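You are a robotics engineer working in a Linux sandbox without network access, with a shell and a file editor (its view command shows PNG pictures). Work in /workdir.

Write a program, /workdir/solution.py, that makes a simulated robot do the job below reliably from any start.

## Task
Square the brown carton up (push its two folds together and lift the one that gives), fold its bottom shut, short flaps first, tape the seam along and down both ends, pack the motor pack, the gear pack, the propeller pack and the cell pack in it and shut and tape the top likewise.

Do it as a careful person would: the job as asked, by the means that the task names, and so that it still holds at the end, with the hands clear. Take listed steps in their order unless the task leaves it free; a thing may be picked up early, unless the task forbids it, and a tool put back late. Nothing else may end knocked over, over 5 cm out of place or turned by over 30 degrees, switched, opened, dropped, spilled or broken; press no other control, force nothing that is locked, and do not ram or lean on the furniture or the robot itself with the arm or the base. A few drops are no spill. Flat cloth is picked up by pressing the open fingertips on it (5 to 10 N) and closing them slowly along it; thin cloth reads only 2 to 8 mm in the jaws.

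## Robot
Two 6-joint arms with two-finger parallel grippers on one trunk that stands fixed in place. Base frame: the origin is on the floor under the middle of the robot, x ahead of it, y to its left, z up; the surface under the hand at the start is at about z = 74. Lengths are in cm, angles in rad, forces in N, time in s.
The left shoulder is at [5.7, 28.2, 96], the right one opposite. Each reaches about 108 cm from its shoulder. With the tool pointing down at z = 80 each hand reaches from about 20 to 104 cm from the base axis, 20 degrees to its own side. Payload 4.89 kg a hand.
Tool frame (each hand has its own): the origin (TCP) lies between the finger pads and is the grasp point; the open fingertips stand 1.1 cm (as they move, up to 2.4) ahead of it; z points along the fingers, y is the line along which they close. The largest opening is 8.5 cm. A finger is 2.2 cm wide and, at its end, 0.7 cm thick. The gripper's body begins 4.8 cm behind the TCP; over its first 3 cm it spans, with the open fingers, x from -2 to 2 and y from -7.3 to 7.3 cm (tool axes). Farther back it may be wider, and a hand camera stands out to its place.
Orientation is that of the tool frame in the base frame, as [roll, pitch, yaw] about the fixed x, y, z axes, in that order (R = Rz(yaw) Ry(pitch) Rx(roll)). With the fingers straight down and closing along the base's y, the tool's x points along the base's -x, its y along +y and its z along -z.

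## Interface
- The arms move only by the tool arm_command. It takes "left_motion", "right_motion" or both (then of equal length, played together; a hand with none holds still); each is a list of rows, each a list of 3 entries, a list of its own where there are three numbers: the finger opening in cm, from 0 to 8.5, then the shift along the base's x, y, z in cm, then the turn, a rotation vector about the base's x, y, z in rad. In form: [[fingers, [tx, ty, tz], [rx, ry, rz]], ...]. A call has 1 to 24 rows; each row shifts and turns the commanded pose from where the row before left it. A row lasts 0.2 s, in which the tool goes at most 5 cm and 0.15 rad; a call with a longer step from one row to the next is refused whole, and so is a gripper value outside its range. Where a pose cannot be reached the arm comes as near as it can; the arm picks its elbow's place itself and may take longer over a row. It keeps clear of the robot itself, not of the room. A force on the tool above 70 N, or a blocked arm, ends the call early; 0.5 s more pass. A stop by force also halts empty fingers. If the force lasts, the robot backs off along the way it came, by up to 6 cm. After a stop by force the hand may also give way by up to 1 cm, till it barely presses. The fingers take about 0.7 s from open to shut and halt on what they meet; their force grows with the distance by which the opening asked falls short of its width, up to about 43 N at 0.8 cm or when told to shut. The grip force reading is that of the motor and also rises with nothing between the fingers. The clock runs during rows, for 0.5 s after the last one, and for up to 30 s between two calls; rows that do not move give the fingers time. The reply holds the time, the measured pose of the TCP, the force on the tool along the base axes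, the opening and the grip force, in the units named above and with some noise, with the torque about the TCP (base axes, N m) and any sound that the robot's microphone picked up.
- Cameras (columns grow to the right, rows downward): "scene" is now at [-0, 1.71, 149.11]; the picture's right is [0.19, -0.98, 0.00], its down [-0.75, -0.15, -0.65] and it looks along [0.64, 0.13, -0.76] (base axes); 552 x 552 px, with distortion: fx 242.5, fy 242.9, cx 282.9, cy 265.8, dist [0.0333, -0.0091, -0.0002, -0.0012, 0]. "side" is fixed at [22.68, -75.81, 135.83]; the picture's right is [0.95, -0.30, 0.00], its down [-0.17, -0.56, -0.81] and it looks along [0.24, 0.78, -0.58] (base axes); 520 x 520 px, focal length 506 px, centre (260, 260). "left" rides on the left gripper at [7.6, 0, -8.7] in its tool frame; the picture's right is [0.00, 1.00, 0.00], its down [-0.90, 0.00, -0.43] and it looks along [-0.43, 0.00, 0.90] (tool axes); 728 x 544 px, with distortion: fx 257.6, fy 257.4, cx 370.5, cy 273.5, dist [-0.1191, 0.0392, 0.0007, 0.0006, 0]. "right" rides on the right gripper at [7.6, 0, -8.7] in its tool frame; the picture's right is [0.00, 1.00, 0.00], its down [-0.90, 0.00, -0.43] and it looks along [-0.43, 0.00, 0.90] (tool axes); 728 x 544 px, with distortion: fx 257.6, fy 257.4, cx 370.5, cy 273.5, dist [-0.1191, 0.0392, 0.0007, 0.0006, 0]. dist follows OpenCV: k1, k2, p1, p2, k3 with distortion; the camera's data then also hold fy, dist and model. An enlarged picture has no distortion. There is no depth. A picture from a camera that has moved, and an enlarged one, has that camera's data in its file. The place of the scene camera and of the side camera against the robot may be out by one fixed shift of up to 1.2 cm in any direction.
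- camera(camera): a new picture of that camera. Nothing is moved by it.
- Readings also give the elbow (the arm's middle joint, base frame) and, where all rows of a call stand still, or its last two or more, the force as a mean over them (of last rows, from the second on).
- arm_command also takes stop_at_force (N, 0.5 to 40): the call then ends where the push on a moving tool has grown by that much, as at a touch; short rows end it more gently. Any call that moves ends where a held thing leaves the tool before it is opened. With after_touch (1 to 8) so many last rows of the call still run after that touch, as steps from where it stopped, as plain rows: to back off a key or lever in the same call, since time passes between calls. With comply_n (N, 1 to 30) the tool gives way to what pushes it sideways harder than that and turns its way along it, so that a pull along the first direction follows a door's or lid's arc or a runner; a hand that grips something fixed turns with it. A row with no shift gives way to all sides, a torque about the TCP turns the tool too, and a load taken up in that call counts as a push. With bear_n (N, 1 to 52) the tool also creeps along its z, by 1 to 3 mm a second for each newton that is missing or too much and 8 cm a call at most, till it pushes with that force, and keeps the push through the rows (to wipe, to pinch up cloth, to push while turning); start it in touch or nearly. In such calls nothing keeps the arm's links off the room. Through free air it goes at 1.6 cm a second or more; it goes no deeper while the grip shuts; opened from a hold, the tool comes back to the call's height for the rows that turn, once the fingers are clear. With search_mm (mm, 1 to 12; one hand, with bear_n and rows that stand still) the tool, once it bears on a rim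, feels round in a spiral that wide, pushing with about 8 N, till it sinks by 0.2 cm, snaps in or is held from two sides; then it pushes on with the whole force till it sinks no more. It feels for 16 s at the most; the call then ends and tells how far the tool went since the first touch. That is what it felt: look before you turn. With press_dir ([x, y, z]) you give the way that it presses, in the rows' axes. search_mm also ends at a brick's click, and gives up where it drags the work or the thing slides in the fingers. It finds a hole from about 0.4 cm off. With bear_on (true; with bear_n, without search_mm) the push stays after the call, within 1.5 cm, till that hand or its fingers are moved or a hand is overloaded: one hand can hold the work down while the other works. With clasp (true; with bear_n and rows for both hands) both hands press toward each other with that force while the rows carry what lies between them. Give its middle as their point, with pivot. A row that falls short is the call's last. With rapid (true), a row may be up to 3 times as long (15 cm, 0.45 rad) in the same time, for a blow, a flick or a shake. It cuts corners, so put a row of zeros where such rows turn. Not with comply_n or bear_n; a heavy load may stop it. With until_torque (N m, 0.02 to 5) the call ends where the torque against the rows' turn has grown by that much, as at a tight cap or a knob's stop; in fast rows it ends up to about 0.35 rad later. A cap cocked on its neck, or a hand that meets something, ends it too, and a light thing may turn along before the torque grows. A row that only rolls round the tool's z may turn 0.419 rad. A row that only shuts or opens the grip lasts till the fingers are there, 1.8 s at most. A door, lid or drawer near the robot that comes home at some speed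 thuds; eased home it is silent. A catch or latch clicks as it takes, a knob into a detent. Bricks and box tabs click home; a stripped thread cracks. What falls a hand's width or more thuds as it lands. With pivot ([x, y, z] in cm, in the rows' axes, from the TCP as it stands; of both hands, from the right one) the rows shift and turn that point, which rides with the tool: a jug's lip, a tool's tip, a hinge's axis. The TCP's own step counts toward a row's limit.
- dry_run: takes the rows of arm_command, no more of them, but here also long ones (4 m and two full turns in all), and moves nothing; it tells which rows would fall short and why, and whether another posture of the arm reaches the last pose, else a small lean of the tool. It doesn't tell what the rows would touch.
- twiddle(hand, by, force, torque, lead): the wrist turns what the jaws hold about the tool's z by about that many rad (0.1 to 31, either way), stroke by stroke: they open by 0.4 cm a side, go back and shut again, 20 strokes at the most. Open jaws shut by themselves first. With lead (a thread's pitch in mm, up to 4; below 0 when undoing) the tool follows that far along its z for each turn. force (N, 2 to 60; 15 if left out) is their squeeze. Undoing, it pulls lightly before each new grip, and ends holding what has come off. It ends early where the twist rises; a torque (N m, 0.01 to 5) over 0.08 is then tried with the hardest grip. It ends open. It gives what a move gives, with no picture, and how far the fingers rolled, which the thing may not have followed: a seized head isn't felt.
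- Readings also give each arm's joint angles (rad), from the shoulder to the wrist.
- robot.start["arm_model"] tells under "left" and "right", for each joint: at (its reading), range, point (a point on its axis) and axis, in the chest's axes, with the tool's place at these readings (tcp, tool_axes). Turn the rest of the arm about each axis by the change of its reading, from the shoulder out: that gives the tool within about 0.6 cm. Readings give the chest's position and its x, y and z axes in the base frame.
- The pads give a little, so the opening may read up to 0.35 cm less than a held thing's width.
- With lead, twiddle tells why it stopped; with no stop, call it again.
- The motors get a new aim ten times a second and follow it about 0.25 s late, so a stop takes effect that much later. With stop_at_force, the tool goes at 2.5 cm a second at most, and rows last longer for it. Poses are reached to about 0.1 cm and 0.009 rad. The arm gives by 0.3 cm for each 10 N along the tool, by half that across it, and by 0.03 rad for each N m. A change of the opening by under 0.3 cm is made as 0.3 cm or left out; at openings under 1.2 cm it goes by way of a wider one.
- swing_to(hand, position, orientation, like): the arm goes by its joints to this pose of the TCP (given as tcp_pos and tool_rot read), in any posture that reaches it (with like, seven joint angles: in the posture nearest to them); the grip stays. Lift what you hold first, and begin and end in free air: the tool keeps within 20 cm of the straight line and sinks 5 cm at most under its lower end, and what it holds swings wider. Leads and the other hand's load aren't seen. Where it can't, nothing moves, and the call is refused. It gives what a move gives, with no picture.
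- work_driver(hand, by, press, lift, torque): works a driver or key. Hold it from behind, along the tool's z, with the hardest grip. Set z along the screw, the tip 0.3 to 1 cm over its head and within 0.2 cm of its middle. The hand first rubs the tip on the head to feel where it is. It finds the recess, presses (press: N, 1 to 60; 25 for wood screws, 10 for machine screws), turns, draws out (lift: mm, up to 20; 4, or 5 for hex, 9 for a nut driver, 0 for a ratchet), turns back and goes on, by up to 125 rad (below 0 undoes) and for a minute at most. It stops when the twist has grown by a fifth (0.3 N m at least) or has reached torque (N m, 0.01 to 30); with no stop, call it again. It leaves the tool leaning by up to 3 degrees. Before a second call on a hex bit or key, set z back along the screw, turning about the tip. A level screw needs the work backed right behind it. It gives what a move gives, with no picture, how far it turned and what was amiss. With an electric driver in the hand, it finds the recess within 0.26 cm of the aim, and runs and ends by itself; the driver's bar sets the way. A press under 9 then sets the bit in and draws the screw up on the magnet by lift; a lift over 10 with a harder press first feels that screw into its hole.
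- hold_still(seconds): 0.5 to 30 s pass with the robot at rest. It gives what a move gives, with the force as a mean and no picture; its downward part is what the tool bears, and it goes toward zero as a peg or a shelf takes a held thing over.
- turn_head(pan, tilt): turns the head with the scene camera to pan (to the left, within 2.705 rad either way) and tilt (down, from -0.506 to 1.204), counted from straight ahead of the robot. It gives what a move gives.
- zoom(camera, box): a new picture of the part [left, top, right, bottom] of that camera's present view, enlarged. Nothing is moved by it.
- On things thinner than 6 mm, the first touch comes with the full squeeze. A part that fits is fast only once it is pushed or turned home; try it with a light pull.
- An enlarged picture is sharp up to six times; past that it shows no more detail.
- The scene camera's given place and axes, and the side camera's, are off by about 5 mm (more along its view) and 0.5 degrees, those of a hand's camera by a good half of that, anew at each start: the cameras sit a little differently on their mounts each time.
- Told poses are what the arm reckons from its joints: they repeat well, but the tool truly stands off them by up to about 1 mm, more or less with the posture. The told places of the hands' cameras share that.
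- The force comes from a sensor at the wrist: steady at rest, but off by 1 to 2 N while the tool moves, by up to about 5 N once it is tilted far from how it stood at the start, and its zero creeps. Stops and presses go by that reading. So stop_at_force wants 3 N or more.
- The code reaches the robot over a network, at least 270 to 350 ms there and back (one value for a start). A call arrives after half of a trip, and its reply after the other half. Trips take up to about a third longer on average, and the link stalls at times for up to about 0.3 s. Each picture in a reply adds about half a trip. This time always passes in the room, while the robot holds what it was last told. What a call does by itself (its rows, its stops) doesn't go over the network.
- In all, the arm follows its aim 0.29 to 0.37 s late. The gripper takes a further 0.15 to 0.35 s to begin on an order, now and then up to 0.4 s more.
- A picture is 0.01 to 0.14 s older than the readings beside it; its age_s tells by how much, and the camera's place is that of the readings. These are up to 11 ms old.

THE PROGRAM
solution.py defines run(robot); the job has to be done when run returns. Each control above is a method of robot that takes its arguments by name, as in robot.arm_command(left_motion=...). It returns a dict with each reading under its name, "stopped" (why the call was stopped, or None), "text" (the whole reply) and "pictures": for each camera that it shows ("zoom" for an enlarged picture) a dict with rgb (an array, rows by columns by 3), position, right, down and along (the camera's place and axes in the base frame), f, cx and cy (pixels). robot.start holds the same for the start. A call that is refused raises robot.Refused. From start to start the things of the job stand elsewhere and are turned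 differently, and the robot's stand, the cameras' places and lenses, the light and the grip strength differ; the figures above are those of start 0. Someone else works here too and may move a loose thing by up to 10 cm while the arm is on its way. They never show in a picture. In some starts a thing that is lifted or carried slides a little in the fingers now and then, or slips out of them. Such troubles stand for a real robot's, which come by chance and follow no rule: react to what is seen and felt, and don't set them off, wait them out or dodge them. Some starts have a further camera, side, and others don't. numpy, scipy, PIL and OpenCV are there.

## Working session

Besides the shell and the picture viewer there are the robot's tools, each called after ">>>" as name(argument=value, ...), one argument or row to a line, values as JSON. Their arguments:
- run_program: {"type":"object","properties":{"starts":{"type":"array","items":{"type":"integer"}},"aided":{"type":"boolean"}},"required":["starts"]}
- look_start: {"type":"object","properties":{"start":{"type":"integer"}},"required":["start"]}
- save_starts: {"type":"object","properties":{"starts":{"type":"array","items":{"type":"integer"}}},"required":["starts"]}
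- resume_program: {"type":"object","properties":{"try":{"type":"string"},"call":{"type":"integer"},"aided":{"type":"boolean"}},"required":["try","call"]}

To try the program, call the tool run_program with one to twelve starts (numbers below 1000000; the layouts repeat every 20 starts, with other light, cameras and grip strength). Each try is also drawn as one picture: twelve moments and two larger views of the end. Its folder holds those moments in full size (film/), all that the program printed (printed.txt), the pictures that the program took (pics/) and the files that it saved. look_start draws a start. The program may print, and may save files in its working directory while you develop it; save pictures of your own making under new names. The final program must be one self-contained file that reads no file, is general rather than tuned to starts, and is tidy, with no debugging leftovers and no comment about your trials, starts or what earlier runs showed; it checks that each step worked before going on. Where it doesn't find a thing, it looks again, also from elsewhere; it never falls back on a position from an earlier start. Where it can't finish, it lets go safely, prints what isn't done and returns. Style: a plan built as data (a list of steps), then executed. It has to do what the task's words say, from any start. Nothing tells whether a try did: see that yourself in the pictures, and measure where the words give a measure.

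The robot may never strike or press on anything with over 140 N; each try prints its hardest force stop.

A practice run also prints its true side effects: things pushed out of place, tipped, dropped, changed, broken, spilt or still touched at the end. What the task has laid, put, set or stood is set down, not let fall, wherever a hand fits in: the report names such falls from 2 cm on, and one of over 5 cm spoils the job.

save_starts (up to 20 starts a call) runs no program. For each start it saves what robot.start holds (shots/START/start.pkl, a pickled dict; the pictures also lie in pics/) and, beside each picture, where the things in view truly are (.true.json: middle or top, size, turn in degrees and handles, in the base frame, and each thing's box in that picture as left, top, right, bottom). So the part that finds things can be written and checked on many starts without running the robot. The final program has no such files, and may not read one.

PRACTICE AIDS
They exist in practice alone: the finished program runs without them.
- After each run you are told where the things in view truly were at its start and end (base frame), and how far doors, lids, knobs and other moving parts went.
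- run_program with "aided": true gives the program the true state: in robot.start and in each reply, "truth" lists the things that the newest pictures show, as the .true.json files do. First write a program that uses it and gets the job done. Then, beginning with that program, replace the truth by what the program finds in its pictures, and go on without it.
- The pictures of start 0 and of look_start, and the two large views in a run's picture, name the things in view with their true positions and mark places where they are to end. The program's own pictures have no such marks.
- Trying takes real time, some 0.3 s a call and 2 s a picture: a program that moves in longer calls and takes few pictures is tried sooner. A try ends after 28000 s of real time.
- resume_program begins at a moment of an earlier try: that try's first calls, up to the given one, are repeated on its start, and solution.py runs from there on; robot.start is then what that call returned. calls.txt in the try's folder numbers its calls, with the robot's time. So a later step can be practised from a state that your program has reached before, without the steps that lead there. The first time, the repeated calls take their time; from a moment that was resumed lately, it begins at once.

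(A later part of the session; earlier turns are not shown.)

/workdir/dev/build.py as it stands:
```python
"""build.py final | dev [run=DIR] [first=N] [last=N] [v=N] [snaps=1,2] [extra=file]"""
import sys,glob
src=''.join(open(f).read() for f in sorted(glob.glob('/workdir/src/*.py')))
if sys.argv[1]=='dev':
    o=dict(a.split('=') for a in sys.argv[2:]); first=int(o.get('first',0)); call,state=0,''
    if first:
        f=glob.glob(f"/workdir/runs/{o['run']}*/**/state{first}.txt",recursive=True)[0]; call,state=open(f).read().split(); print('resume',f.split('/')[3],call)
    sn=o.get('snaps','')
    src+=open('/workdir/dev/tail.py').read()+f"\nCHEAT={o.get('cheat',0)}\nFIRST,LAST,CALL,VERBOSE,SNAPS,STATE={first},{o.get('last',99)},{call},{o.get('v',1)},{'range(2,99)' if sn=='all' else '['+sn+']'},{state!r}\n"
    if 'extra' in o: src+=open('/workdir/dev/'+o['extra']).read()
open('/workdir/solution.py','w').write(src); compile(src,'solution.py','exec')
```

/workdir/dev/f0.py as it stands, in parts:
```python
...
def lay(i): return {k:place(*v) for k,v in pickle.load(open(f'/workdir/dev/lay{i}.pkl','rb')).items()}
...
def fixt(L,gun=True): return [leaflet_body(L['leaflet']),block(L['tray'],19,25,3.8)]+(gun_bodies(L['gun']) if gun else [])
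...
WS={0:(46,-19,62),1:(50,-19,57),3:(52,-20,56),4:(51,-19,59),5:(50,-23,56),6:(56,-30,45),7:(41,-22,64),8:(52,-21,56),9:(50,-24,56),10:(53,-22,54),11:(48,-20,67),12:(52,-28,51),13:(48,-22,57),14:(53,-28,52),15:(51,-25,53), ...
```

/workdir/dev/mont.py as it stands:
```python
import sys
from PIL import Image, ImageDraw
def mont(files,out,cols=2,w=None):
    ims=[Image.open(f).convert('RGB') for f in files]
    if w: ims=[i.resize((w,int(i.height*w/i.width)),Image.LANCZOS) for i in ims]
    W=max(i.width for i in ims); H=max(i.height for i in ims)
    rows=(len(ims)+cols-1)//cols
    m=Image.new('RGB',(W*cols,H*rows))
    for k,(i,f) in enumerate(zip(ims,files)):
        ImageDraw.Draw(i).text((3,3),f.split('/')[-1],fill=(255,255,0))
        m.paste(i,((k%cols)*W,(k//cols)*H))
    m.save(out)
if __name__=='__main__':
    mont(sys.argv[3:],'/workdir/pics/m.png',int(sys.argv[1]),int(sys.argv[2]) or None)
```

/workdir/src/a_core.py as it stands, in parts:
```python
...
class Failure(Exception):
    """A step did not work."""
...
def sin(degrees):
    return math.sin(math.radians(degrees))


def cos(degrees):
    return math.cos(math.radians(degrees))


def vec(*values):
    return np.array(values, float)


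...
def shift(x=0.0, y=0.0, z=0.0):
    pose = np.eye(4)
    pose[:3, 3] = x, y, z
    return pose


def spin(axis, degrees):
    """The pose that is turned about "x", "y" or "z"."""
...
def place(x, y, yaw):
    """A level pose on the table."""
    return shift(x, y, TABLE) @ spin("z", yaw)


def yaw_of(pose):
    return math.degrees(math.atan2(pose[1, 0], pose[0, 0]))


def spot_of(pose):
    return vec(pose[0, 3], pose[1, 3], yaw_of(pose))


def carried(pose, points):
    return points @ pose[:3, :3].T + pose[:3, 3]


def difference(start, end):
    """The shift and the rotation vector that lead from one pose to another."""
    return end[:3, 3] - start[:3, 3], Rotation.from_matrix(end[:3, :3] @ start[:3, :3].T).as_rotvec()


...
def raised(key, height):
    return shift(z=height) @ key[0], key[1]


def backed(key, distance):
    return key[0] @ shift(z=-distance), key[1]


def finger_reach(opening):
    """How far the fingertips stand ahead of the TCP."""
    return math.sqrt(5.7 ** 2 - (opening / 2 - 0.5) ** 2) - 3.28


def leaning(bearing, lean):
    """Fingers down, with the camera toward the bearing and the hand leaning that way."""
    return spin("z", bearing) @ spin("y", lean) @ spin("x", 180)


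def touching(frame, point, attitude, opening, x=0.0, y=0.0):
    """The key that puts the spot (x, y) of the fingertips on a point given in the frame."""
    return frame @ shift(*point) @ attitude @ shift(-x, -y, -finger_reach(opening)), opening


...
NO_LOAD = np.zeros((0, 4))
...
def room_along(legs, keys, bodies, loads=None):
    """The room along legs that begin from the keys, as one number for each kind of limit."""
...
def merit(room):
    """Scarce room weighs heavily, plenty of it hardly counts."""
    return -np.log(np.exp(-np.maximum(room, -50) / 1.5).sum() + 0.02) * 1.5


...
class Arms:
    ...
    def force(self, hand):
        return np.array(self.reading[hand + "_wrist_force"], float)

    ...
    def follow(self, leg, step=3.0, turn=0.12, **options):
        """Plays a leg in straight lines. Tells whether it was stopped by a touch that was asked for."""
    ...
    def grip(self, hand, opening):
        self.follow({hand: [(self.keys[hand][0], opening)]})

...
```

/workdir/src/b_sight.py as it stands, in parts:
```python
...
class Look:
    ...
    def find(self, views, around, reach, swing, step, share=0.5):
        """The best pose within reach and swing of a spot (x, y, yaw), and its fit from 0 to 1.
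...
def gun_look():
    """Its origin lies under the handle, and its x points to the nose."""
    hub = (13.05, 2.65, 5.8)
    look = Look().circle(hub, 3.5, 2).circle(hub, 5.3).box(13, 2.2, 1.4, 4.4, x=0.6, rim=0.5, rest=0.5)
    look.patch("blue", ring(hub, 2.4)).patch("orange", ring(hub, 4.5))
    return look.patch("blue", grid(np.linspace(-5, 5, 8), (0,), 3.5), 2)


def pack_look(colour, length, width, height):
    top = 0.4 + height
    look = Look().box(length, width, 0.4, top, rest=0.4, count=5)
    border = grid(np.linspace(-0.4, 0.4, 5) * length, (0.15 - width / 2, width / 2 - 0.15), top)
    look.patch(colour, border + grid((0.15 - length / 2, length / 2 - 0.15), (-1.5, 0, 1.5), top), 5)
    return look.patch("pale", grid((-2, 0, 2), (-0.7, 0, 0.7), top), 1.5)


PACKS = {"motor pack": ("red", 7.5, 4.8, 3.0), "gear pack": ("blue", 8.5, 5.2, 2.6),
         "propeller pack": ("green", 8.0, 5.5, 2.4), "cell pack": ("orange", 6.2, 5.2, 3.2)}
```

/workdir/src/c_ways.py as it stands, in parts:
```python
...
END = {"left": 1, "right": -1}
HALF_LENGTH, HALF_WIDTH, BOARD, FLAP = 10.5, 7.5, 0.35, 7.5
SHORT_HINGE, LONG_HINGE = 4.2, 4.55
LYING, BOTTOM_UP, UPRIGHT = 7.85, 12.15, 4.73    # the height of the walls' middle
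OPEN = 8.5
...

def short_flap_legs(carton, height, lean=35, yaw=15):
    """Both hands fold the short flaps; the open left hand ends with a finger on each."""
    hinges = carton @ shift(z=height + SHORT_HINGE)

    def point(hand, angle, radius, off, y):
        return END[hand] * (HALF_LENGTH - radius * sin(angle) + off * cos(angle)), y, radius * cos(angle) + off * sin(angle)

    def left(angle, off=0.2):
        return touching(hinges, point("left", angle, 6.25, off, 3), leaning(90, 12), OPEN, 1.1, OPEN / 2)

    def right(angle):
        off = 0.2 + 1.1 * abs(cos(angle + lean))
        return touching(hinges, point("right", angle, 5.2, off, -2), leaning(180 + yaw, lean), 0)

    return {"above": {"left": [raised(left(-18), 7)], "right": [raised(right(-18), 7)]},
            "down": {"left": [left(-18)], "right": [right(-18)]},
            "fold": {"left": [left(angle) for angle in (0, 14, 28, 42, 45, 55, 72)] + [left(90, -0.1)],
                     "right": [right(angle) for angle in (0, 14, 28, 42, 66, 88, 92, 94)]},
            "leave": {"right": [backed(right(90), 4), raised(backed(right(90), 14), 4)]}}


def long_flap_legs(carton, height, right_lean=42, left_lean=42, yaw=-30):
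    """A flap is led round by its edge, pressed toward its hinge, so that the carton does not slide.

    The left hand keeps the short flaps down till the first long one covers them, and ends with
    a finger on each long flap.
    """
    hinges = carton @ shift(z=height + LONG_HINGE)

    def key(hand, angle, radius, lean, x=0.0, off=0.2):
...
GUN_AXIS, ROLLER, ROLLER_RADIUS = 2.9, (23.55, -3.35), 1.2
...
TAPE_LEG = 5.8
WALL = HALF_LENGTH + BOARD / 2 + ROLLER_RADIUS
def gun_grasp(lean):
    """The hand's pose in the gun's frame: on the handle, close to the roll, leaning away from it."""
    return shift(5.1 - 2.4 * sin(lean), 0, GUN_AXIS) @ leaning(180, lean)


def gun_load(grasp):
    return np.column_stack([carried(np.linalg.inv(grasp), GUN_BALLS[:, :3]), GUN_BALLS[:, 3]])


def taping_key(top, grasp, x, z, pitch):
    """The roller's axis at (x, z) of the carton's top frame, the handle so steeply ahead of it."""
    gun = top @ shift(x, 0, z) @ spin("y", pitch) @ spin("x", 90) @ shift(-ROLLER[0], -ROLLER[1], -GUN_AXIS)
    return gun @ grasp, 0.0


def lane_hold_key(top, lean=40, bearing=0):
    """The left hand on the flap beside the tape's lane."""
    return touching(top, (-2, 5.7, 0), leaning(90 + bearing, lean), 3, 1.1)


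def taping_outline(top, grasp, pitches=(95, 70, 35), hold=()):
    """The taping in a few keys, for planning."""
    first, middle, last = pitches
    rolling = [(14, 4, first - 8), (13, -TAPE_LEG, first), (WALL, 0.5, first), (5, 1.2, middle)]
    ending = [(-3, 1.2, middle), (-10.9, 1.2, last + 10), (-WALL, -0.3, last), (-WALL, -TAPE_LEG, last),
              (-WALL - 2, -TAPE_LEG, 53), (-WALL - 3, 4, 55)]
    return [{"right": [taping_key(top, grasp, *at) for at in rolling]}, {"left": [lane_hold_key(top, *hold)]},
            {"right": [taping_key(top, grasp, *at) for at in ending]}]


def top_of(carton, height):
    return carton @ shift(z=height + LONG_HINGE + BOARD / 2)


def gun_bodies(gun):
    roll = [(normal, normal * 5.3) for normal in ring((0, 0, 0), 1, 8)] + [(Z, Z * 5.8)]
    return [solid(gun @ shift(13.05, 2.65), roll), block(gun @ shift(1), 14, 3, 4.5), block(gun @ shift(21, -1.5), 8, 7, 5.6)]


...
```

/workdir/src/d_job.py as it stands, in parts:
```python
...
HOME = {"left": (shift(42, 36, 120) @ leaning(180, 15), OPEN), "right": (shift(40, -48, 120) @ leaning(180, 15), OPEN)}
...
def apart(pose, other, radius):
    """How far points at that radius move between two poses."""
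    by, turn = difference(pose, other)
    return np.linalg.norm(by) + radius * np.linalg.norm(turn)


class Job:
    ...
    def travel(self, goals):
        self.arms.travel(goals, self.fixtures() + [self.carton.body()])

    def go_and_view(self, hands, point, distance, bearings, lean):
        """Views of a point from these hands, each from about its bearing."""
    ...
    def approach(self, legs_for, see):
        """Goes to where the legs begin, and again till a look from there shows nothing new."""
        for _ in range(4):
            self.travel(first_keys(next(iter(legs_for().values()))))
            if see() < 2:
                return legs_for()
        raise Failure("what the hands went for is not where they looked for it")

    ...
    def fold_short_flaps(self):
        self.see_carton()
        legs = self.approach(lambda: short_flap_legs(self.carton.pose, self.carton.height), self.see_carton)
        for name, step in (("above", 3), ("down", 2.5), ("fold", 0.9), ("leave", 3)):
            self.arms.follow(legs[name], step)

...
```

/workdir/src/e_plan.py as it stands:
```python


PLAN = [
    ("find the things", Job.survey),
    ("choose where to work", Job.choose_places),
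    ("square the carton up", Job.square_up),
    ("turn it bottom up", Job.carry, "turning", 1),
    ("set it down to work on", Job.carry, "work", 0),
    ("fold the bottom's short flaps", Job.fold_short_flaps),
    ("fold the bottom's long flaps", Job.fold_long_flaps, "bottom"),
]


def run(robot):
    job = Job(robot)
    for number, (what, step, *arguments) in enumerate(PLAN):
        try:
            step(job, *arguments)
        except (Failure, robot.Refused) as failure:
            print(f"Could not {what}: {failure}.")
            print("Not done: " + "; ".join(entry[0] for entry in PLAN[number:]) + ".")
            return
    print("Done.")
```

>>> resume_program(
  try="runs/038_start8",
  call=42,
  aided=true,
)

```text
start 8: the program ran to its end; ended at 139 s after 23 calls; force stops 0; side effects: kit carton left bottom is still touched; kit carton right bottom is still touched; kit carton back bottom is still touched; picture: runs/039_start8/film.png
truly, at the start (base frame, cm): brown carton middle [49.0, -13.7, 74.2], turned -91.0 degrees; motor pack middle [55.6, 19.9, 75.9], turned -20.0 degrees; brown carton inside top [45.0, -13.6, 81.8], turned -91.0 degrees; gear pack middle [52.6, 11.4, 75.7], turned -20.0 degrees; propeller pack middle [67.0, 15.8, 75.6], turned -20.0 degrees; cell pack middle [63.9, 7.4, 76.0], turned -20.0 degrees; brown carton back top flap middle [57.2, -28.8, 75.1], turned to 0.0 degrees (shut 90.0, open 0.0); brown carton right top flap middle [56.7, -31.8, 74.4], turned to -0.0 degrees (shut 90.0, open 0.0); packing tray middle [59.8, 13.6, 74.7], turned -110.0 degrees; brown carton back wall middle [48.8, -28.7, 75.1], turned to 178.0 degrees (shut 90.0, open 0.0); brown carton front top flap middle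 [57.4, -13.8, 74.2], turned to 0.0 degrees (shut 90.0, open 0.0); carton leaflet middle [84.1, -23.7, 87.3], turned -96.0 degrees; brown carton left top flap middle [57.0, -10.8, 74.8], turned to 0.0 degrees (shut 90.0, open 0.0); brown carton right wall middle [48.7, -31.7, 74.4], turned to 2.0 degrees (shut 90.0, open 0.0); brown carton left wall middle [49.0, -10.7, 74.8], turned to 2.0 degrees (shut 90.0, open 0.0); brown carton back bottom flap middle [40.4, -28.6, 75.1], turned to 0.0 degrees (shut 90.0, open 0.0)
truly, at the end (base frame, cm): brown carton middle [43.6, -18.4, 86.1], turned -116.0 degrees; motor pack middle [55.6, 19.9, 75.9], turned -20.0 degrees; brown carton inside top [50.6, -21.7, 90.1], turned -116.0 degrees; gear pack middle [52.6, 11.4, 75.7], turned -20.0 degrees; propeller pack middle [67.0, 15.8, 75.6], turned -20.0 degrees; cell pack middle [63.9, 7.4, 76.0], turned -20.0 degrees; brown carton right bottom flap middle [47.6, -27.5, 90.3], turned to 90.1 degrees (shut 90.0, open 0.0); brown carton front bottom flap middle [43.6, -18.3, 94.5], turned to -1.5 degrees (shut 90.0, open 0.0); brown carton left bottom flap middle [53.8, -15.3, 90.3], turned to 89.9 degrees (shut 90.0, open 0.0); brown carton right wall middle [46.1, -31.0, 86.1], turned to 92.4 degrees (shut 90.0, open 0.0); brown carton back bottom flap middle [57.9, -24.5, 94.5], turned to -2.5 degrees (shut 90.0, open 0.0); brown carton back wall middle [57.8, -24.4, 86.1], turned to 87.6 degrees (shut 90.0, open 0.0); brown carton left wall middle [55.3, -11.8, 86.1], turned to 92.4 degrees (shut 90.0, open 0.0); brown carton front top flap middle [43.6, -18.4, 77.8], turned to -0.5 degrees (shut 90.0, open 0.0); brown carton right top flap middle [46.1, -31.0, 78.2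], turned to -0.0 degrees (shut 90.0, open 0.0); brown carton back top flap middle [57.6, -24.3, 77.8], turned to 3.4 degrees (shut 90.0, open 0.0)
truly, parts that move: brown carton back top flap turns from 90 (shut) to 0 (open) degrees: 0 at the start, 0 to 4.2 on the way, 3.4 at the end; brown carton right top flap turns from 90 (shut) to 0 (open) degrees: -0 at the start, -0 to -0 on the way, -0 at the end; brown carton back wall turns from 90 (shut) to 0 (open) degrees: 178 at the start, 80.1 to 178 on the way, 87.6 at the end; brown carton front top flap turns from 90 (shut) to 0 (open) degrees: 0 at the start, -1.3 to 0.3 on the way, -0.5 at the end; brown carton left top flap turns from 90 (shut) to 0 (open) degrees: 0 at the start, 0 to 0 on the way, 0 at the end; brown carton right wall turns from 90 (shut) to 0 (open) degrees: 2 at the start, 2 to 99.9 on the way, 92.4 at the end; brown carton left wall turns from 90 (shut) to 0 (open) degrees: 2 at the start, 2 to 99.9 on the way, 92.4 at the end; brown carton back bottom flap turns from 90 (shut) to 0 (open) degrees: 0 at the start, -4.1 to 0 on the way, -2.5 at the end
#5 short @42 107s
  43 113s travel:394 r24 lF[ 0.9  0.7 -1. ] w8.53 rF[-0.1 -0.7 -1.2] w0.00
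  44 116s travel:394 r10 lF[0.5 0.9 0.3] w8.53 rF[-0.3 -0.6 -1.6] w0.00
  46 find see_carton  [ 48.96 -21.42  61.63] fit 0.28 err [-0.51  1.7   5.63]6 bw=91 lw=89 rw=89
  47 120s fold_short:above r1 lF[ 0.8  0.9 -0.3] w8.53 rF[-0.7  0.  -1.1] w0.00
  48 121s fold_short:down r3 lF[ 0.2  0.4 -0.1] w8.53 rF[-0.2  0.  -1.2] w0.00
  49 123s fold_short:down r3 lF[ 1.3  1.5 -0.3] w8.53 rF[-0.9 -0.9 -1.7] w0.00
  51 snap F[ 0.11  7.61 12.1 ] B[-0.06 -7.7  12.1 ] L[10.66  0.02 12.1 ] R[-10.66  -0.02  12.1 ] dyaw 0.0 bw=91 lw=89 rw=89
  52 126s fold_short:down r2 lF[1.9 4.  0.5] w8.53 rF[-1.8 -3.8 -1.7] w0.00
  53 snap F[-1.11  7.64 12.2 ] B[ 1.27 -7.52 12.2 ] L[10.72  0.29 12.1 ] R[-10.64  -0.24  12.3 ] dyaw 1.0 bw=82 lbf=14 lw=98 rbf=10 rw=98
  54 127s fold_short:down r2 lF[ 2.5  6.1 -0.4] w8.53 rF[-2.8 -5.6 -1. ] w0.00
  55 snap F[-1.33  7.61 12.2 ] B[ 2.24 -7.35 12.2 ] L[11.05  0.88 12.2 ] R[-10.27  -0.6   12.2 ] dyaw 4.0 bw=80 lbf=28 lw=100 rbf=20 rw=100
  56 129s fold_short:down r2 lF[3.  5.6 0.9] w8.53 rF[-3.1 -4.5  1.1] w0.00
  57 snap F[-1.33  7.61 12.1 ] B[ 2.16 -7.41 12.1 ] L[11.07  1.02 12.1 ] R[-10.19  -0.9   12.1 ] dyaw 5.0 bbf=-4 bw=82 lbf=40 lw=98 rbf=35 rw=98
  58 132s fold_short:down r3 lF[1.5 5.3 1.6] w8.53 rF[-2.1 -4.4  8.2] w0.00
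  59 snap F[-1.27  7.52 12.1 ] B[ 2.13 -7.55 12.1 ] L[11.1   1.16 12.1 ] R[-10.16  -1.12  12.1 ] dyaw 6.0 bbf=-3 bw=83 fbf=-6 lbf=43 lw=97 rbf=55 rw=97
  60 134s fold_short:down r2 lF[0.7 5.5 2.1] w8.53 rF[ 0.1 -3.1 19. ] w0.00
  61 snap F[-1.11  7.64 12.1 ] B[ 2.16 -7.41 12.1 ] L[11.04  1.6  12.1 ] R[-10.13  -1.34  12.1 ] dyaw 8.0 btf=4 bw=86 fbf=-8 lbf=54 lw=94 rbf=73 rw=94
  62 136s fold_short:down r3 lF[-0.4  4.1  4.4] w8.53 rF[ 1.1 -1.5 18.7] w0.00
  63 snap F[-1.03  7.69 12.1 ] B[ 2.11 -7.32 12.1 ] L[11.07  1.74 12.1 ] R[-9.99 -1.37 12.1 ] dyaw 8.0 btf=4 bw=87 fbf=-6 lbf=70 lw=93 rbf=78 rw=93
  64 138s fold_short:down r3 lF[0.  2.1 7. ] w8.57 rF[-0.6 -1.5  4.3] w0.00
  65 snap F[-1.    7.83 12.1 ] B[ 1.97 -7.3  12.1 ] L[11.01  1.82 12.1 ] R[-10.05  -1.29  12.1 ] dyaw 8.0 btf=3 bw=88 lbf=90 lw=92 rbf=90 rw=92
END @65 138s
```

```bash
cd /workdir; python3 - <<'E'
p='/workdir/src/c_ways.py'; s=open(p).read()
a=s.index('def short_flap_legs'); b=s.index('def long_flap_legs')
s=s[:a]+'''def short_flap_legs(carton, height):
    """Both hands fold the short flaps, pushing along one line so that the carton does not turn.

    The open left hand then rights itself, which puts a finger on each flap.
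    """
    hinges = carton @ shift(z=height + SHORT_HINGE)

    def point(hand, angle, off, y=-2.0, radius=5.8):
        return END[hand] * (HALF_LENGTH - radius * sin(angle) + off * cos(angle)), y, radius * cos(angle) + off * sin(angle)

    def left(angle, y=-2.0, tilt=35, lean=0, press=0.0):
        off = 0.2 + 0.35 * abs(cos(angle + tilt)) + 1.1 * sin(lean) - press
        return touching(hinges, point("left", angle, off, y), spin("y", tilt) @ leaning(90, lean), OPEN, y=OPEN / 2 + 0.35)

    def right(angle, press=0.0):
        off = 0.2 + 1.1 * abs(cos(angle + 35)) - press
        return touching(hinges, point("right", angle, off), leaning(195, 35), 0)

    angles = (0, 14, 28, 42, 56, 70, 84)
    return {"above": {"left": [raised(left(-18), 7)], "right": [raised(right(-18), 7)]},
            "down": {"left": [left(-18)], "right": [right(-18)]},
            "fold": {"left": [left(angle) for angle in angles] + [left(88)],
                     "right": [right(angle) for angle in angles] + [right(90, 0.4)]},
            "take over": {"left": [left(88, 0.5, 24, 4), left(88, 2.2, 10, 12), left(90, 2.2, 0, 12, 0.35)]},
            "leave": {"right": [backed(right(90), 4), raised(backed(right(90), 14), 4)]}}


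'''+s[b:]
a=s.index('def taping_key'); b=s.index('def top_of')
s=s[:a]+'''def taping_key(top, grasp, x, z, pitch):
    """The roller's axis at (x, z) of the carton's top frame, the handle so steeply ahead of it."""
    gun = top @ shift(x, 0, z) @ spin("y", pitch) @ spin("x", 90) @ shift(-ROLLER[0], -ROLLER[1], -GUN_AXIS)
    return gun @ grasp, 0.0


def lane_hold_key(top):
    """The left hand on the flap beside the tape's lane."""
    return touching(top, (-2, 5.7, 0), leaning(90, 40), 3, 1.1)


def taping_outline(top, grasp):
    """The taping in a few keys, for planning."""
    rolling = [(14, 4, 87), (13, -TAPE_LEG, 95), (WALL, 0.5, 95), (5, 1.2, 70)]
    ending = [(-3, 1.2, 70), (-10.9, 1.2, 45), (-WALL, -0.3, 35), (-WALL, -TAPE_LEG, 35),
              (-WALL - 2, -TAPE_LEG, 53), (-WALL - 3, 4, 55)]
    return [{"right": [taping_key(top, grasp, *at) for at in rolling]}, {"left": [lane_hold_key(top)]},
            {"right": [taping_key(top, grasp, *at) for at in ending]}]


'''+s[b:]
s=s.replace('''def gun_bodies(gun):''','''def pack_grasp(height, width, depth):
    """The hand's pose in a pack's frame, with the fingertips so deep below its top."""
    return shift(z=height - depth + finger_reach(width)) @ leaning(0, 0)


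def gun_bodies(gun):''')
open(p,'w').write(s)

p='/workdir/src/d_job.py'; s=open(p).read()
s=s.replace('''(("above", 3), ("down", 2.5), ("fold", 0.9), ("leave", 3))''','''(("above", 3), ("down", 2.5), ("fold", 0.9), ("take over", 1.0), ("leave", 3))''')
s+='''
    # ---- taping

    def see_gun(self):
        known = self.things["gun"]
        pose, fit = gun_look().find(self.views("right"), spot_of(known), 3, 8, 0.5, share=0.3)
        if fit < 0.5 or apart(pose, known, 10) > 3:
            views = self.go_and_view(["right"], carried(known, vec(8, 0, 3)), 40, [yaw_of(known) + 180], 10)
            pose, fit = gun_look().find(views, spot_of(known), 20, 60, 1.2)
            if fit < 0.45:
                raise Failure("the tape gun is not to be seen")
        self.things["gun"] = pose
        return apart(pose, known, 10)

    def take_gun(self):
        arms, grasp = self.arms, gun_grasp(self.gun_lean)

        def legs_for():
            key = self.things["gun"] @ grasp, 6.0
            return {"above": {"right": [(self.things["gun"] @ shift(9, 0, 16) @ grasp, OPEN)]},
                    "down": {"right": [raised(key, 6), key]}}

        arms.follow(self.approach(legs_for, self.see_gun)["down"], 3)
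        arms.grip("right", 0)
        if not 1.2 < arms.width("right") < 3.2:
            raise Failure("the fingers did not close on the gun's handle")
        arms.loads["right"] = gun_load(grasp)
        arms.follow({"right": [raised(arms.keys["right"], 4)]}, 2)

    def put_gun_back(self):
        arms = self.arms
        key = self.things["gun"] @ gun_grasp(self.gun_lean), 0.0
        self.travel({"right": raised(key, 5)})
        arms.follow({"right": [raised(key, 1)]}, 2)
        arms.follow({"right": [raised(key, -0.1)]}, 0.4)
        arms.loads["right"] = NO_LOAD
        arms.grip("right", 6)
        arms.follow({"right": [raised(arms.keys["right"], 8)]})

    def tape(self):
        arms, grasp = self.arms, gun_grasp(self.gun_lean)
        top = top_of(self.carton.pose, self.carton.height)
        along = top[:3, 0]

        def roll(*stations, step=0.8, **options):
            return arms.follow({"right": [taping_key(top, grasp, *at) for at in stations]}, step, 0.07, **options)

        def felt():
            return (arms.force("right") - free) @ top[:3, :3]

        self.travel({"right": taping_key(top, grasp, 14, 4, 87)})
        roll((13.2, -TAPE_LEG, 95), step=2.5)
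        free, x = arms.force("right"), WALL + 0.5
        arms.sounds.clear()
        for wanted in (7, 8.5, 10):
            for _ in range(8):
                roll((x, -TAPE_LEG, 95))
                if felt()[0] > wanted - 0.5:
                    break
                x -= np.clip((wanted - felt()[0]) / 20, 0.08, 0.35)
            roll((x, -1.0, 95))
            if "rip" in arms.sounds:
                break
            roll((x + 1.5, -1, 95), (x + 1.5, -TAPE_LEG, 95), step=1.5)
        else:
            raise Failure("the tape did not take hold")
        x += felt()[0] / 30
        z = ROLLER_RADIUS + 0.1
        roll((x - 0.1, -0.2, 95), (x - 0.45, z - 0.5, 92), (x - 1.2, z, 88), (x - 2.2, z, 84))
        for at, pitch in ((9, 80), (8, 77), (6.5, 73), (5, 70)):
            z -= np.clip((8 - felt()[2]) / 35, -0.4, 0.3)
            roll((at, z, pitch))
        hold = lane_hold_key(top)
        arms.follow({"left": [raised(arms.keys["left"], 2.5), raised(hold, 2.5), raised(hold, 0.5)]}, 2.5)
        arms.follow({"left": [raised(hold, -0.35)]}, 0.4)
        for at, pitch in ((1, 70), (-3, 70), (-7, 57), (-10, 47)):
            z -= np.clip((8 - felt()[2]) / 35, -0.4, 0.3)
            roll((at, z, pitch), step=1.2)
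        x -= 2 * WALL
        roll((x + 1, z + 0.1, 45), (x + 0.3, z - 0.3, 40), (x, -0.4, 36))
        for down in (-1.5, -3.2, -TAPE_LEG):
            x += np.clip((4 + felt()[0]) / 20, -0.3, 0.3)
            roll((x, down, 35))
        for pitch in (45, 53, 60, 68):
            roll((x - max(0, pitch - 52) / 20, -TAPE_LEG, pitch))
            if "snap" in arms.sounds:
                break
        else:
            raise Failure("the tape was not cut")
        roll((x - 2.5, -TAPE_LEG, pitch), (x - 3.5, 4, 55), step=2.5)
        arms.follow({"left": [raised(hold, 2), raised(backed(hold, 8), 6)]})

    # ---- packing

    def see_pack(self, name):
        colour, length, width, height = PACKS[name]
        known, look = self.things.get(name), pack_look(*PACKS[name])
        if known is not None:
            pose, fit = look.find(self.views("left"), spot_of(known), 2, 10, 0.4)
        if known is None or fit < 0.5:
            tray = self.things["tray"]
            views = self.go_and_view(["left"], tray[:3, 3], 34, [180], 0)
            pose, fit = look.find(views, spot_of(tray), 20, 90, 1)
            if fit < 0.45:
                raise Failure(f"the {name} is not to be seen")
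        self.things[name] = pose
        return 99 if known is None else np.linalg.norm(pose[:2, 3] - known[:2, 3])

    def pack(self, name, end, under):
        arms, (_, length, width, height) = self.arms, PACKS[name]
        grasp = pack_grasp(height, width, 1.7 if under else 1.4)
        floor = 2 * BOARD + (PACKS[under][3] if under else 0)

        def legs_for():
            keys = [(self.things[name] @ shift(z=0.4) @ spin("z", turn) @ grasp, width + 2.4) for turn in (0, 180)]
            key = max(keys, key=lambda key: merit(room_along([{"left": [key]}], arms.keys, []))
                      - difference(key[0], HOME["left"][0])[1] @ difference(key[0], HOME["left"][0])[1] / 10)
            return {"above": {"left": [raised(key, 12)]}, "down": {"left": [raised(key, 4), key]}}

        if name not in self.things:
            self.see_pack(name)
        arms.follow(self.approach(legs_for, lambda: self.see_pack(name))["down"], 3)
        arms.grip("left", width - 0.6)
        if arms.width("left") < width - 0.5:
            raise Failure(f"the fingers did not close on the {name}")
        arms.loads["left"] = np.array([[x, 0, grasp[2, 3] - height / 2, 2.4] for x in (-2, 2)])
        arms.follow({"left": [raised(arms.keys["left"], 6)]}, 3)
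        laid = self.carton.pose @ shift(4.6 * end, 0, floor) @ spin("z", 90 + 90 * end) @ grasp, width - 0.6
        self.travel({"left": raised(laid, 20 - floor)})
        arms.follow({"left": [raised(laid, 1)]}, 3)
        arms.follow({"left": [raised(laid, 0.05)]}, 0.4)
        arms.loads["left"] = NO_LOAD
        arms.grip("left", width + 0.9)
        arms.follow({"left": [raised(arms.keys["left"], 19 - floor)]}, 4)
'''
open(p,'w').write(s)
p='/workdir/src/e_plan.py'; s=open(p).read()
s=s.replace('''    ("fold the bottom's long flaps", Job.fold_long_flaps, "bottom"),
''','''    ("fold the bottom's long flaps", Job.fold_long_flaps, "bottom"),
    ("take the tape gun", Job.take_gun),
    ("tape the bottom", Job.tape),
    ("put the tape gun back", Job.put_gun_back),
    ("take the carton to where it can be turned", Job.carry, "turning", 0),
    ("lay it on its side", Job.carry, "turning", 1),
    ("stand it upright", Job.carry, "turning", 1),
    ("set it down to pack", Job.carry, "work", 0),
    ("pack the motor pack", Job.pack, "motor pack", 1, None),
    ("pack the gear pack", Job.pack, "gear pack", -1, None),
    ("pack the propeller pack", Job.pack, "propeller pack", 1, "motor pack"),
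    ("pack the cell pack", Job.pack, "cell pack", -1, "gear pack"),
    ("fold the top's short flaps", Job.fold_short_flaps),
    ("fold the top's long flaps", Job.fold_long_flaps, "top"),
    ("take the tape gun again", Job.take_gun),
    ("tape the top", Job.tape),
    ("put the tape gun back for good", Job.put_gun_back),
''')
open(p,'w').write(s)
E
cat > dev/f6.py <<'E'
exec(open('/workdir/dev/f0.py').read())
for i in (0,6,7,8,11,18):
    L=lay(i); W=place(*WS[i])
    for h in (BOTTOM_UP,UPRIGHT):
        legs=short_flap_legs(W,h)
        print(i,h,room_along(legs.values(),HOME,fixt(L)))
E
python3 dev/f6.py; python3 dev/build.py dev v=2 cheat=1 run=038 first=5 last=10 snaps=5,6,8,9
```

```text
0 12.15 [13.2  27.7  13.07 20.5   4.86 14.57 13.91 21.21  2.42]
0 4.73 [13.2  27.42 11.74 13.08  4.76 10.79  6.49 13.79  2.42]
6 12.15 [-7.22 26.5  15.2  20.5   7.35 17.39 15.21 21.21  2.42]
6 4.73 [-1.73 27.7  11.76 13.08  6.23 13.8  12.34 13.79  2.42]
7 12.15 [13.25 27.7  12.66 20.5   2.84 10.29 13.91 21.21  2.42]
7 4.73 [13.25 27.43  7.78 13.08  2.89  7.48 11.19 13.79  2.42]
8 12.15 [13.21 27.7  16.49 20.5   6.9  16.98 15.21 21.21  2.42]
8 4.73 [13.21 27.7  12.29 13.08  5.93 13.19 11.35 13.79  2.42]
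11 12.15 [13.22 27.7  12.66 20.5   7.68 17.35 17.42 21.21  2.42]
11 4.73 [13.22 27.7   8.43 13.08  6.86 14.81 12.97 13.79  2.42]
18 12.15 [13.22 27.56 13.63 20.5   3.11 11.33 17.91 21.21  2.42]
18 4.73 [13.22 27.18  9.99 13.08  3.26  8.27 15.19 13.79  2.42]
resume 038_start8 42
```

>>> resume_program(
  try="runs/038_start8",
  call=42,
  aided=true,
)

```text
start 8: the program ran to its end; ended at 234 s after 61 calls; force stops 0; side effects: kit carton back bottom is still touched; kit carton front bottom is still touched; kit gun is still touched; picture: runs/040_start8/film.png
truly, at the start (base frame, cm): brown carton middle [49.0, -13.7, 74.2], turned -91.0 degrees; motor pack middle [55.6, 19.9, 75.9], turned -20.0 degrees; brown carton inside top [45.0, -13.6, 81.8], turned -91.0 degrees; gear pack middle [52.6, 11.4, 75.7], turned -20.0 degrees; propeller pack middle [67.0, 15.8, 75.6], turned -20.0 degrees; cell pack middle [63.9, 7.4, 76.0], turned -20.0 degrees; brown carton back top flap middle [57.2, -28.8, 75.1], turned to 0.0 degrees (shut 90.0, open 0.0); brown carton right top flap middle [56.7, -31.8, 74.4], turned to -0.0 degrees (shut 90.0, open 0.0); packing tray middle [59.8, 13.6, 74.7], turned -110.0 degrees; brown carton back wall middle [48.8, -28.7, 75.1], turned to 178.0 degrees (shut 90.0, open 0.0); brown carton front top flap middle [57.4, -13.8, 74.2], turned to 0.0 degrees (shut 90.0, open 0.0); carton leaflet middle [84.1, -23.7, 87.3], turned -96.0 degrees; brown carton left top flap middle [57.0, -10.8, 74.8], turned to 0.0 degrees (shut 90.0, open 0.0); brown carton right wall middle [48.7, -31.7, 74.4], turned to 2.0 degrees (shut 90.0, open 0.0); brown carton left wall middle [49.0, -10.7, 74.8], turned to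 2.0 degrees (shut 90.0, open 0.0); brown carton back bottom flap middle [40.4, -28.6, 75.1], turned to 0.0 degrees (shut 90.0, open 0.0)
truly, at the end (base frame, cm): brown carton middle [43.5, -20.1, 86.1], turned -116.0 degrees; motor pack middle [55.6, 19.9, 75.9], turned -20.0 degrees; brown carton inside top [50.4, -23.5, 90.1], turned -116.0 degrees; gear pack middle [52.6, 11.4, 75.7], turned -20.0 degrees; propeller pack middle [67.0, 15.8, 75.6], turned -20.0 degrees; cell pack middle [63.9, 7.4, 76.0], turned -20.0 degrees; brown carton right bottom flap middle [47.4, -29.8, 90.4], turned to 89.4 degrees (shut 90.0, open 0.0); brown carton front bottom flap middle [46.9, -21.8, 91.2], turned to 82.5 degrees (shut 90.0, open 0.0); brown carton back bottom flap middle [53.8, -25.4, 91.0], turned to 85.1 degrees (shut 90.0, open 0.0); blue tape gun middle [58.6, -8.0, 98.5], turned 159.0 degrees; brown carton right wall middle [45.6, -33.2, 86.1], turned to 89.2 degrees (shut 90.0, open 0.0); brown carton left bottom flap middle [53.4, -17.4, 90.4], turned to 89.3 degrees (shut 90.0, open 0.0); brown carton back wall middle [57.2, -27.1, 86.1], turned to 90.8 degrees (shut 90.0, open 0.0); brown carton left wall middle [55.1, -14.0, 86.1], turned to 89.2 degrees (shut 90.0, open 0.0); brown carton right top flap middle [45.6, -33.2, 78.2], turned to -0.0 degrees (shut 90.0, open 0.0); brown carton front top flap middle [43.6, -20.1, 77.8], turned to 0.8 degrees (shut 90.0, open 0.0)
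truly, parts that move: brown carton back top flap turns from 90 (shut) to 0 (open) degrees: 0 at the start, 0 to 8.7 on the way, 7.5 at the end; brown carton right top flap turns from 90 (shut) to 0 (open) degrees: -0 at the start, -0 to -0 on the way, -0 at the end; brown carton back wall turns from 90 (shut) to 0 (open) degrees: 178 at the start, 90.7 to 178 on the way, 90.8 at the end; brown carton front top flap turns from 90 (shut) to 0 (open) degrees: 0 at the start, 0 to 2.7 on the way, 0.8 at the end; brown carton left top flap turns from 90 (shut) to 0 (open) degrees: 0 at the start, 0 to 0 on the way, 0 at the end; brown carton right wall turns from 90 (shut) to 0 (open) degrees: 2 at the start, 2 to 89.3 on the way, 89.2 at the end; brown carton left wall turns from 90 (shut) to 0 (open) degrees: 2 at the start, 2 to 89.3 on the way, 89.2 at the end; brown carton back bottom flap turns from 90 (shut) to 0 (open) degrees: 0 at the start, -12.9 to 90.1 on the way, 85.1 at the end
flaps:second r3 lF[0.6 1.4 2.9] w7.09 STOP row 3 (left hand): the held thing left the tool; the comman
  62 158s fold_long_flaps:leave r5 rF[ 1.  -3.1  0.7] w4.00
  63 snap F[-0.83  6.5  12.1 ] B[ 0.09 -8.81 12.1 ] L[10.31 -0.35 12.1 ] R[-10.99  -2.04  12.1 ] dyaw 5.0 bbf=87 btf=8 bw=92 fbf=80 lbf=89 lw=88 rbf=90 rw=88
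#7 take the tape gun @63 158s
  64 164s travel:394 r24 rF[-0.1  0.5  0.2] w8.53
  65 169s travel:394 r18 rF[-0.9  2.2 -0.5] w8.53
  66 find see_gun  [ 52.88 -56.81 -18.64] fit 0.72 err [-0.08 -0.26 -0.36]
  67 173s take_gun:1102 r7 rF[-1.3  2.2 -0.1] w6.05
  68 175s take_gun:1103 r1 rF[-1.7  2.1 -0.2] w2.20
  69 176s take_gun:1107 r2 rF[-1.1  1.9 -4.5] w2.20
#8 tape the bottom @69 176s
  70 182s travel:394 r24 rF[-1.   2.1 -5.3] w2.20
  71 188s travel:394 r22 rF[ 1.2 -4.4 -3.5] w2.20
  72 190s roll:1125 r5 rF[ 0.9 -4.1 -3. ] w2.20
  73 191s roll:1125 r2 rF[ 0.8 -4.1 -3.3] w2.20
  74 192s roll:1125 r1 rF[ 1.2 -4.1 -3.7] w2.20
  75 194s roll:1125 r1 rF[ 1.  -4.2 -3.7] w2.20
  76 195s roll:1125 r1 rF[ 1.3 -3.9 -3.8] w2.20
  77 196s roll:1125 r1 rF[ 2.4 -1.6 -3.6] w2.20
  78 197s roll:1125 r1 rF[ 2.6 -1.1 -3.7] w2.20
  79 198s roll:1125 r1 rF[ 2.7 -0.5 -3.7] w2.20
  80 200s roll:1125 r1 rF[ 2.5 -0.1 -3.6] w2.20
  81 202s roll:1125 r7 rF[ 2.3 -1.9 -4.3] w2.20
  82 204s roll:1125 r5 rF[ 1.2 -4.2 -3.1] w2.20
  83 206s roll:1125 r2 rF[ 2.4 -1.2 -3.4] w2.20
  84 207s roll:1125 r1 rF[ 2.9 -0.2 -3.9] w2.20
  85 208s roll:1125 r1 rF[ 3.2  0.5 -3.3] w2.20
  86 209s roll:1125 r1 rF[ 3.6  0.2 -3.7] w2.20
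  87 210s roll:1125 r1 rF[ 3.4  0.8 -3.2] w2.20
  88 212s roll:1125 r1 rF[ 3.6  1.3 -3.1] w2.20
  89 213s roll:1125 r1 rF[ 3.6  1.5 -3.7] w2.20
  90 214s roll:1125 r1 rF[ 3.8  1.8 -3.8] w2.23
  91 217s roll:1125 r7 rF[ 4.   1.  -4.5] w2.23
  92 219s roll:1125 r5 rF[ 0.8 -4.  -3.3] w2.20
  93 220s roll:1125 r2 rF[ 4.   2.7 -3.1] w2.23
  94 222s roll:1125 r1 rF[ 3.6  2.4 -4. ] w2.23
  95 223s roll:1125 r1 rF[ 4.1  3.3 -3.1] w2.23
  96 224s roll:1125 r1 rF[ 4.3  3.1 -3. ] w2.27
  97 225s roll:1125 r1 rF[ 4.3  3.3 -2.9] w2.27
  98 226s roll:1125 r1 rF[ 4.2  3.3 -2.9] w2.27
  99 228s roll:1125 r1 rF[ 4.2  3.5 -2.6] w2.27
  100 229s roll:1125 r1 rF[ 4.3  3.6 -3. ] w2.27
  101 231s roll:1125 r7 rF[ 4.3  1.3 -4.8] w2.30
  102 233s roll:1125 r5 rF[ 1.5 -3.5 -2.8] w2.23
FAILED: Failure('the tape did not take hold')
  103 snap F[-2.46  6.96 12.1 ] B[-0.61 -8.31 12.1 ] L[ 9.08  0.76 12.1 ] R[-12.15  -2.1   12.1 ] dyaw 8.0 bbf=85 bw=91 fbf=82 lbf=89 lw=89 rbf=89 rw=89
```

```bash
cd /workdir; cut -c1-170 $(ls -d runs/* | tail -1)/printed.txt | head -40
```

```text
#5 fold the bottom's short flaps @42 107s
  44 find see_carton  [ 49.93 -22.17  53.91] fit 0.44 err [-0.58  0.47 -2.09] bw=91 lw=89 rw=89
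  45 115s travel:394 r24 lF[ 1.6 -1.1 -0.4] w8.53 rF[-0.3 -0.3 -1. ] w0.00
  46 117s travel:394 r6 lF[ 1.6 -1.3  0. ] w8.53 rF[-0.4 -0.7 -0.9] w0.00
  48 find see_carton  [ 51.06 -21.5   52.04] fit 0.32 err [ 0.6  -0.09 -3.96] bw=91 lw=89 rw=89
  49 120s fold_short_flaps:above r1 lF[ 1.  -1.1 -0.4] w8.53 rF[-0.3 -0.5 -0.9] w0.00
  50 122s fold_short_flaps:down r3 lF[ 0.9 -1.6  0.1] w8.53 rF[-0.3  0.  -0.8] w0.00
  51 126s fold_short_flaps:fold r17 lF[ 2.8 -1.   2.6] w8.60 rF[-2.6 -0.1  5.6] w0.00
  52 129s fold_short_flaps:take over r8 lF[ 2.  -1.   4.3] w8.64
  53 132s fold_short_flaps:leave r7 rF[-0.3 -0.1 -1.6] w0.00
  55 snap F[-0.8   7.36 12.1 ] B[-0.47 -7.98 12.1 ] L[10.08  0.35 12.1 ] R[-11.3   -1.05  12.1 ] dyaw 4.0 bw=93 lbf=88 lw=87 rbf=90 rw=87
#6 fold the bottom's long flaps @55 132s
  56 136s travel:394 r14 rF[ 0.3 -2.1  0.8] w4.00
  57 142s fold_long_flaps:first r21 rF[ 3.1 -5.8  4.2] w4.03
  58 145s fold_long_flaps:make room r9 lF[ 0.7  0.4 -0.8] w7.06
  59 147s fold_long_flaps:first down r8 rF[-0.7 -1.1 10.6] w4.00
  60 154s fold_long_flaps:second r24 lF[ 1.3 -1.4  7.5] w7.13
  61 156s fold_long_flaps:second r3 lF[0.6 1.4 2.9] w7.09 STOP row 3 (left hand): the held thing left the tool; the comman
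  62 158s fold_long_flaps:leave r5 rF[ 1.  -3.1  0.7] w4.00
  63 snap F[-0.83  6.5  12.1 ] B[ 0.09 -8.81 12.1 ] L[10.31 -0.35 12.1 ] R[-10.99  -2.04  12.1 ] dyaw 5.0 bbf=87 btf=8 bw=92 fbf=80 lbf=89 lw=88 rbf=90 rw=88
#7 take the tape gun @63 158s
  64 164s travel:394 r24 rF[-0.1  0.5  0.2] w8.53
  65 169s travel:394 r18 rF[-0.9  2.2 -0.5] w8.53
  66 find see_gun  [ 52.88 -56.81 -18.64] fit 0.72 err [-0.08 -0.26 -0.36]
  67 173s take_gun:1102 r7 rF[-1.3  2.2 -0.1] w6.05
  68 175s take_gun:1103 r1 rF[-1.7  2.1 -0.2] w2.20
  69 176s take_gun:1107 r2 rF[-1.1  1.9 -4.5] w2.20
#8 tape the bottom @69 176s
  70 182s travel:394 r24 rF[-1.   2.1 -5.3] w2.20
  71 188s travel:394 r22 rF[ 1.2 -4.4 -3.5] w2.20
  72 190s roll:1125 r5 rF[ 0.9 -4.1 -3. ] w2.20
  73 191s roll:1125 r2 rF[ 0.8 -4.1 -3.3] w2.20
  74 192s roll:1125 r1 rF[ 1.2 -4.1 -3.7] w2.20
  75 194s roll:1125 r1 rF[ 1.  -4.2 -3.7] w2.20
  76 195s roll:1125 r1 rF[ 1.3 -3.9 -3.8] w2.20
  77 196s roll:1125 r1 rF[ 2.4 -1.6 -3.6] w2.20
  78 197s roll:1125 r1 rF[ 2.6 -1.1 -3.7] w2.20
  79 198s roll:1125 r1 rF[ 2.7 -0.5 -3.7] w2.20
  80 200s roll:1125 r1 rF[ 2.5 -0.1 -3.6] w2.20
  81 202s roll:1125 r7 rF[ 2.3 -1.9 -4.3] w2.20
```

```bash
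cd /workdir; d=runs/040_start8; ls $d/pics $d/film | tr '\n' ' '; python3 dev/mont.py 3 552 $d/pics/*zoom.png; grep -A12 "^(11.3\|rip" runs/03[1-5]*/printed.txt | head -30 | cut -c1-150
```

```text
runs/040_start8/film: 00_107s.png 01_115s.png 02_129s.png 03_132s.png 04_142s.png 05_154s.png 06_175s.png 07_188s.png 08_198s.png 09_209s.png 10_233s.png 11_234s.png  runs/040_start8/pics: 059_zoom.json 059_zoom.png 060_left.json 060_left.png 061_right.json 061_right.png 065_left.json 065_left.png 066_right.json 066_right.png 074_scene.json 074_scene.png 075_zoom.json 075_zoom.png 085_zoom.json 085_zoom.png 089_right.json 089_right.png 132_zoom.json 132_zoom.png runs/031_start10/printed.txt:(11.3, 0.5, 92) [2.09 0.92 2.5 ] [ 0.74  0.99 10.5 ] [-0.04, -0.25, 0.34]
runs/031_start10/printed.txt:    heard: rip
runs/031_start10/printed.txt-(10.6, 0.9, 88) [5.18 0.6  3.6 ] [1.73 0.89 9.8 ] [0.29, -0.55, 0.42]
runs/031_start10/printed.txt-(9, 0.9, 80) [6.98 0.77 9.2 ] [1.17 0.31 9.9 ] [0.92, -0.71, 0.37]
runs/031_start10/printed.txt:    heard: rip
runs/031_start10/printed.txt-(7, 0.9, 72) [1.99 1.36 9.5 ] [ 1.34  0.57 10.2 ] [0.06, -0.42, 0.38]
runs/031_start10/printed.txt:    heard: rip
runs/031_start10/printed.txt-(5, 0.9, 65) [5.69 1.4  7.2 ] [-1.19  0.83  9.7 ] [0.37, -0.55, 0.25]
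runs/031_start10/printed.txt-   T brown[44.9, -11.6, 86.1] -129 90 blue [53.6, -13.5, 106.9] 51 90 bbf=90 bw=92 fbf=90 ftf=2 lbf=90 lw=88 rbf=90 rtf=-
runs/031_start10/printed.txt-dict_keys(['brown carton', 'motor pack', 'inside', 'gear pack', 'propeller pack', 'cell pack', 'right bottom flap', 'fron
runs/031_start10/printed.txt-   T brown[44.9, -11.6, 86.1] -129 90 blue [53.6, -13.5, 106.9] 51 90 bbf=90 bw=92 fbf=90 ftf=2 lbf=90 lw=88 rbf=90 rtf=-
runs/031_start10/printed.txt-   T brown[44.9, -11.6, 86.1] -129 90 blue [53.6, -13.5, 106.9] 51 90 bbf=90 bw=92 fbf=90 ftf=2 lbf=90 lw=88 rbf=90 rtf=-
--
runs/032_start10/printed.txt:    heard: rip, rip
runs/032_start10/printed.txt-(0, 0.9, 62) [ 2.18  0.49 12.4 ] [0.41, -0.69, 0.42]
runs/032_start10/printed.txt:    heard: rip, rip
runs/032_start10/printed.txt-(-5, 0.9, 60) [ 1.59  0.9  11.2 ] [0.54, -0.69, 0.31]
runs/032_start10/printed.txt:    heard: rip, rip, rip
runs/032_start10/printed.txt-(-10, 0.9, 50) [1.96 1.08 8.8 ] [0.39, -0.66, 0.37]
runs/032_start10/printed.txt-   T brown[44.8, -11.5, 86.1] -129 90 blue [41.2, -28.4, 106.0] 51 89 bbf=90 bw=92 fbf=90 lbf=90 lw=88 rbf=90 rtf=-0 rw=8
--
runs/033_start10/printed.txt:    heard: rip
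runs/033_start10/printed.txt-(-11.85, -5.5, 35) [-2.4   0.89  2.1 ] [-0.72, 0.13, 0.28] [0.4 1.9 9. ]
runs/033_start10/printed.txt-   T brown[44.9, -11.5, 86.1] -129 90 blue [37.8, -32.7, 97.4] 51 90 bbf=90 bw=92 fbf=90 ftf=2 lbf=90 ltf=-0 lw=88 rbf=90
runs/033_start10/printed.txt-(-11.85, -5.5, 45) [-1.32  0.99 -0.6 ] [-0.62, 0.23, 0.19] [0.5 2.1 9. ]
runs/033_start10/printed.txt-    heard: snap
runs/033_start10/printed.txt-(-11.85, -5.5, 52) [-4.03  1.62  1.  ] [-0.76, 0.27, 0.12] [1.5 2.3 8.6]
runs/033_start10/printed.txt-(-12.1, -5.5, 58) [-4.89  0.15  4.  ] [-0.65, 0.11, 0.13] [1.8 2.7 8.6]
runs/033_start10/printed.txt-(-12.4, -5.5, 64) [-8.09  0.13  7.6 ] [-0.84, 0.22, 0.21] [2.4 3.8 8.5]
runs/033_start10/printed.txt-(-12.7, -5.5, 70) [-11.91   1.02  15.6 ] [-0.88, 0.37, 0.28] [2.6 4.2 8.1]
```

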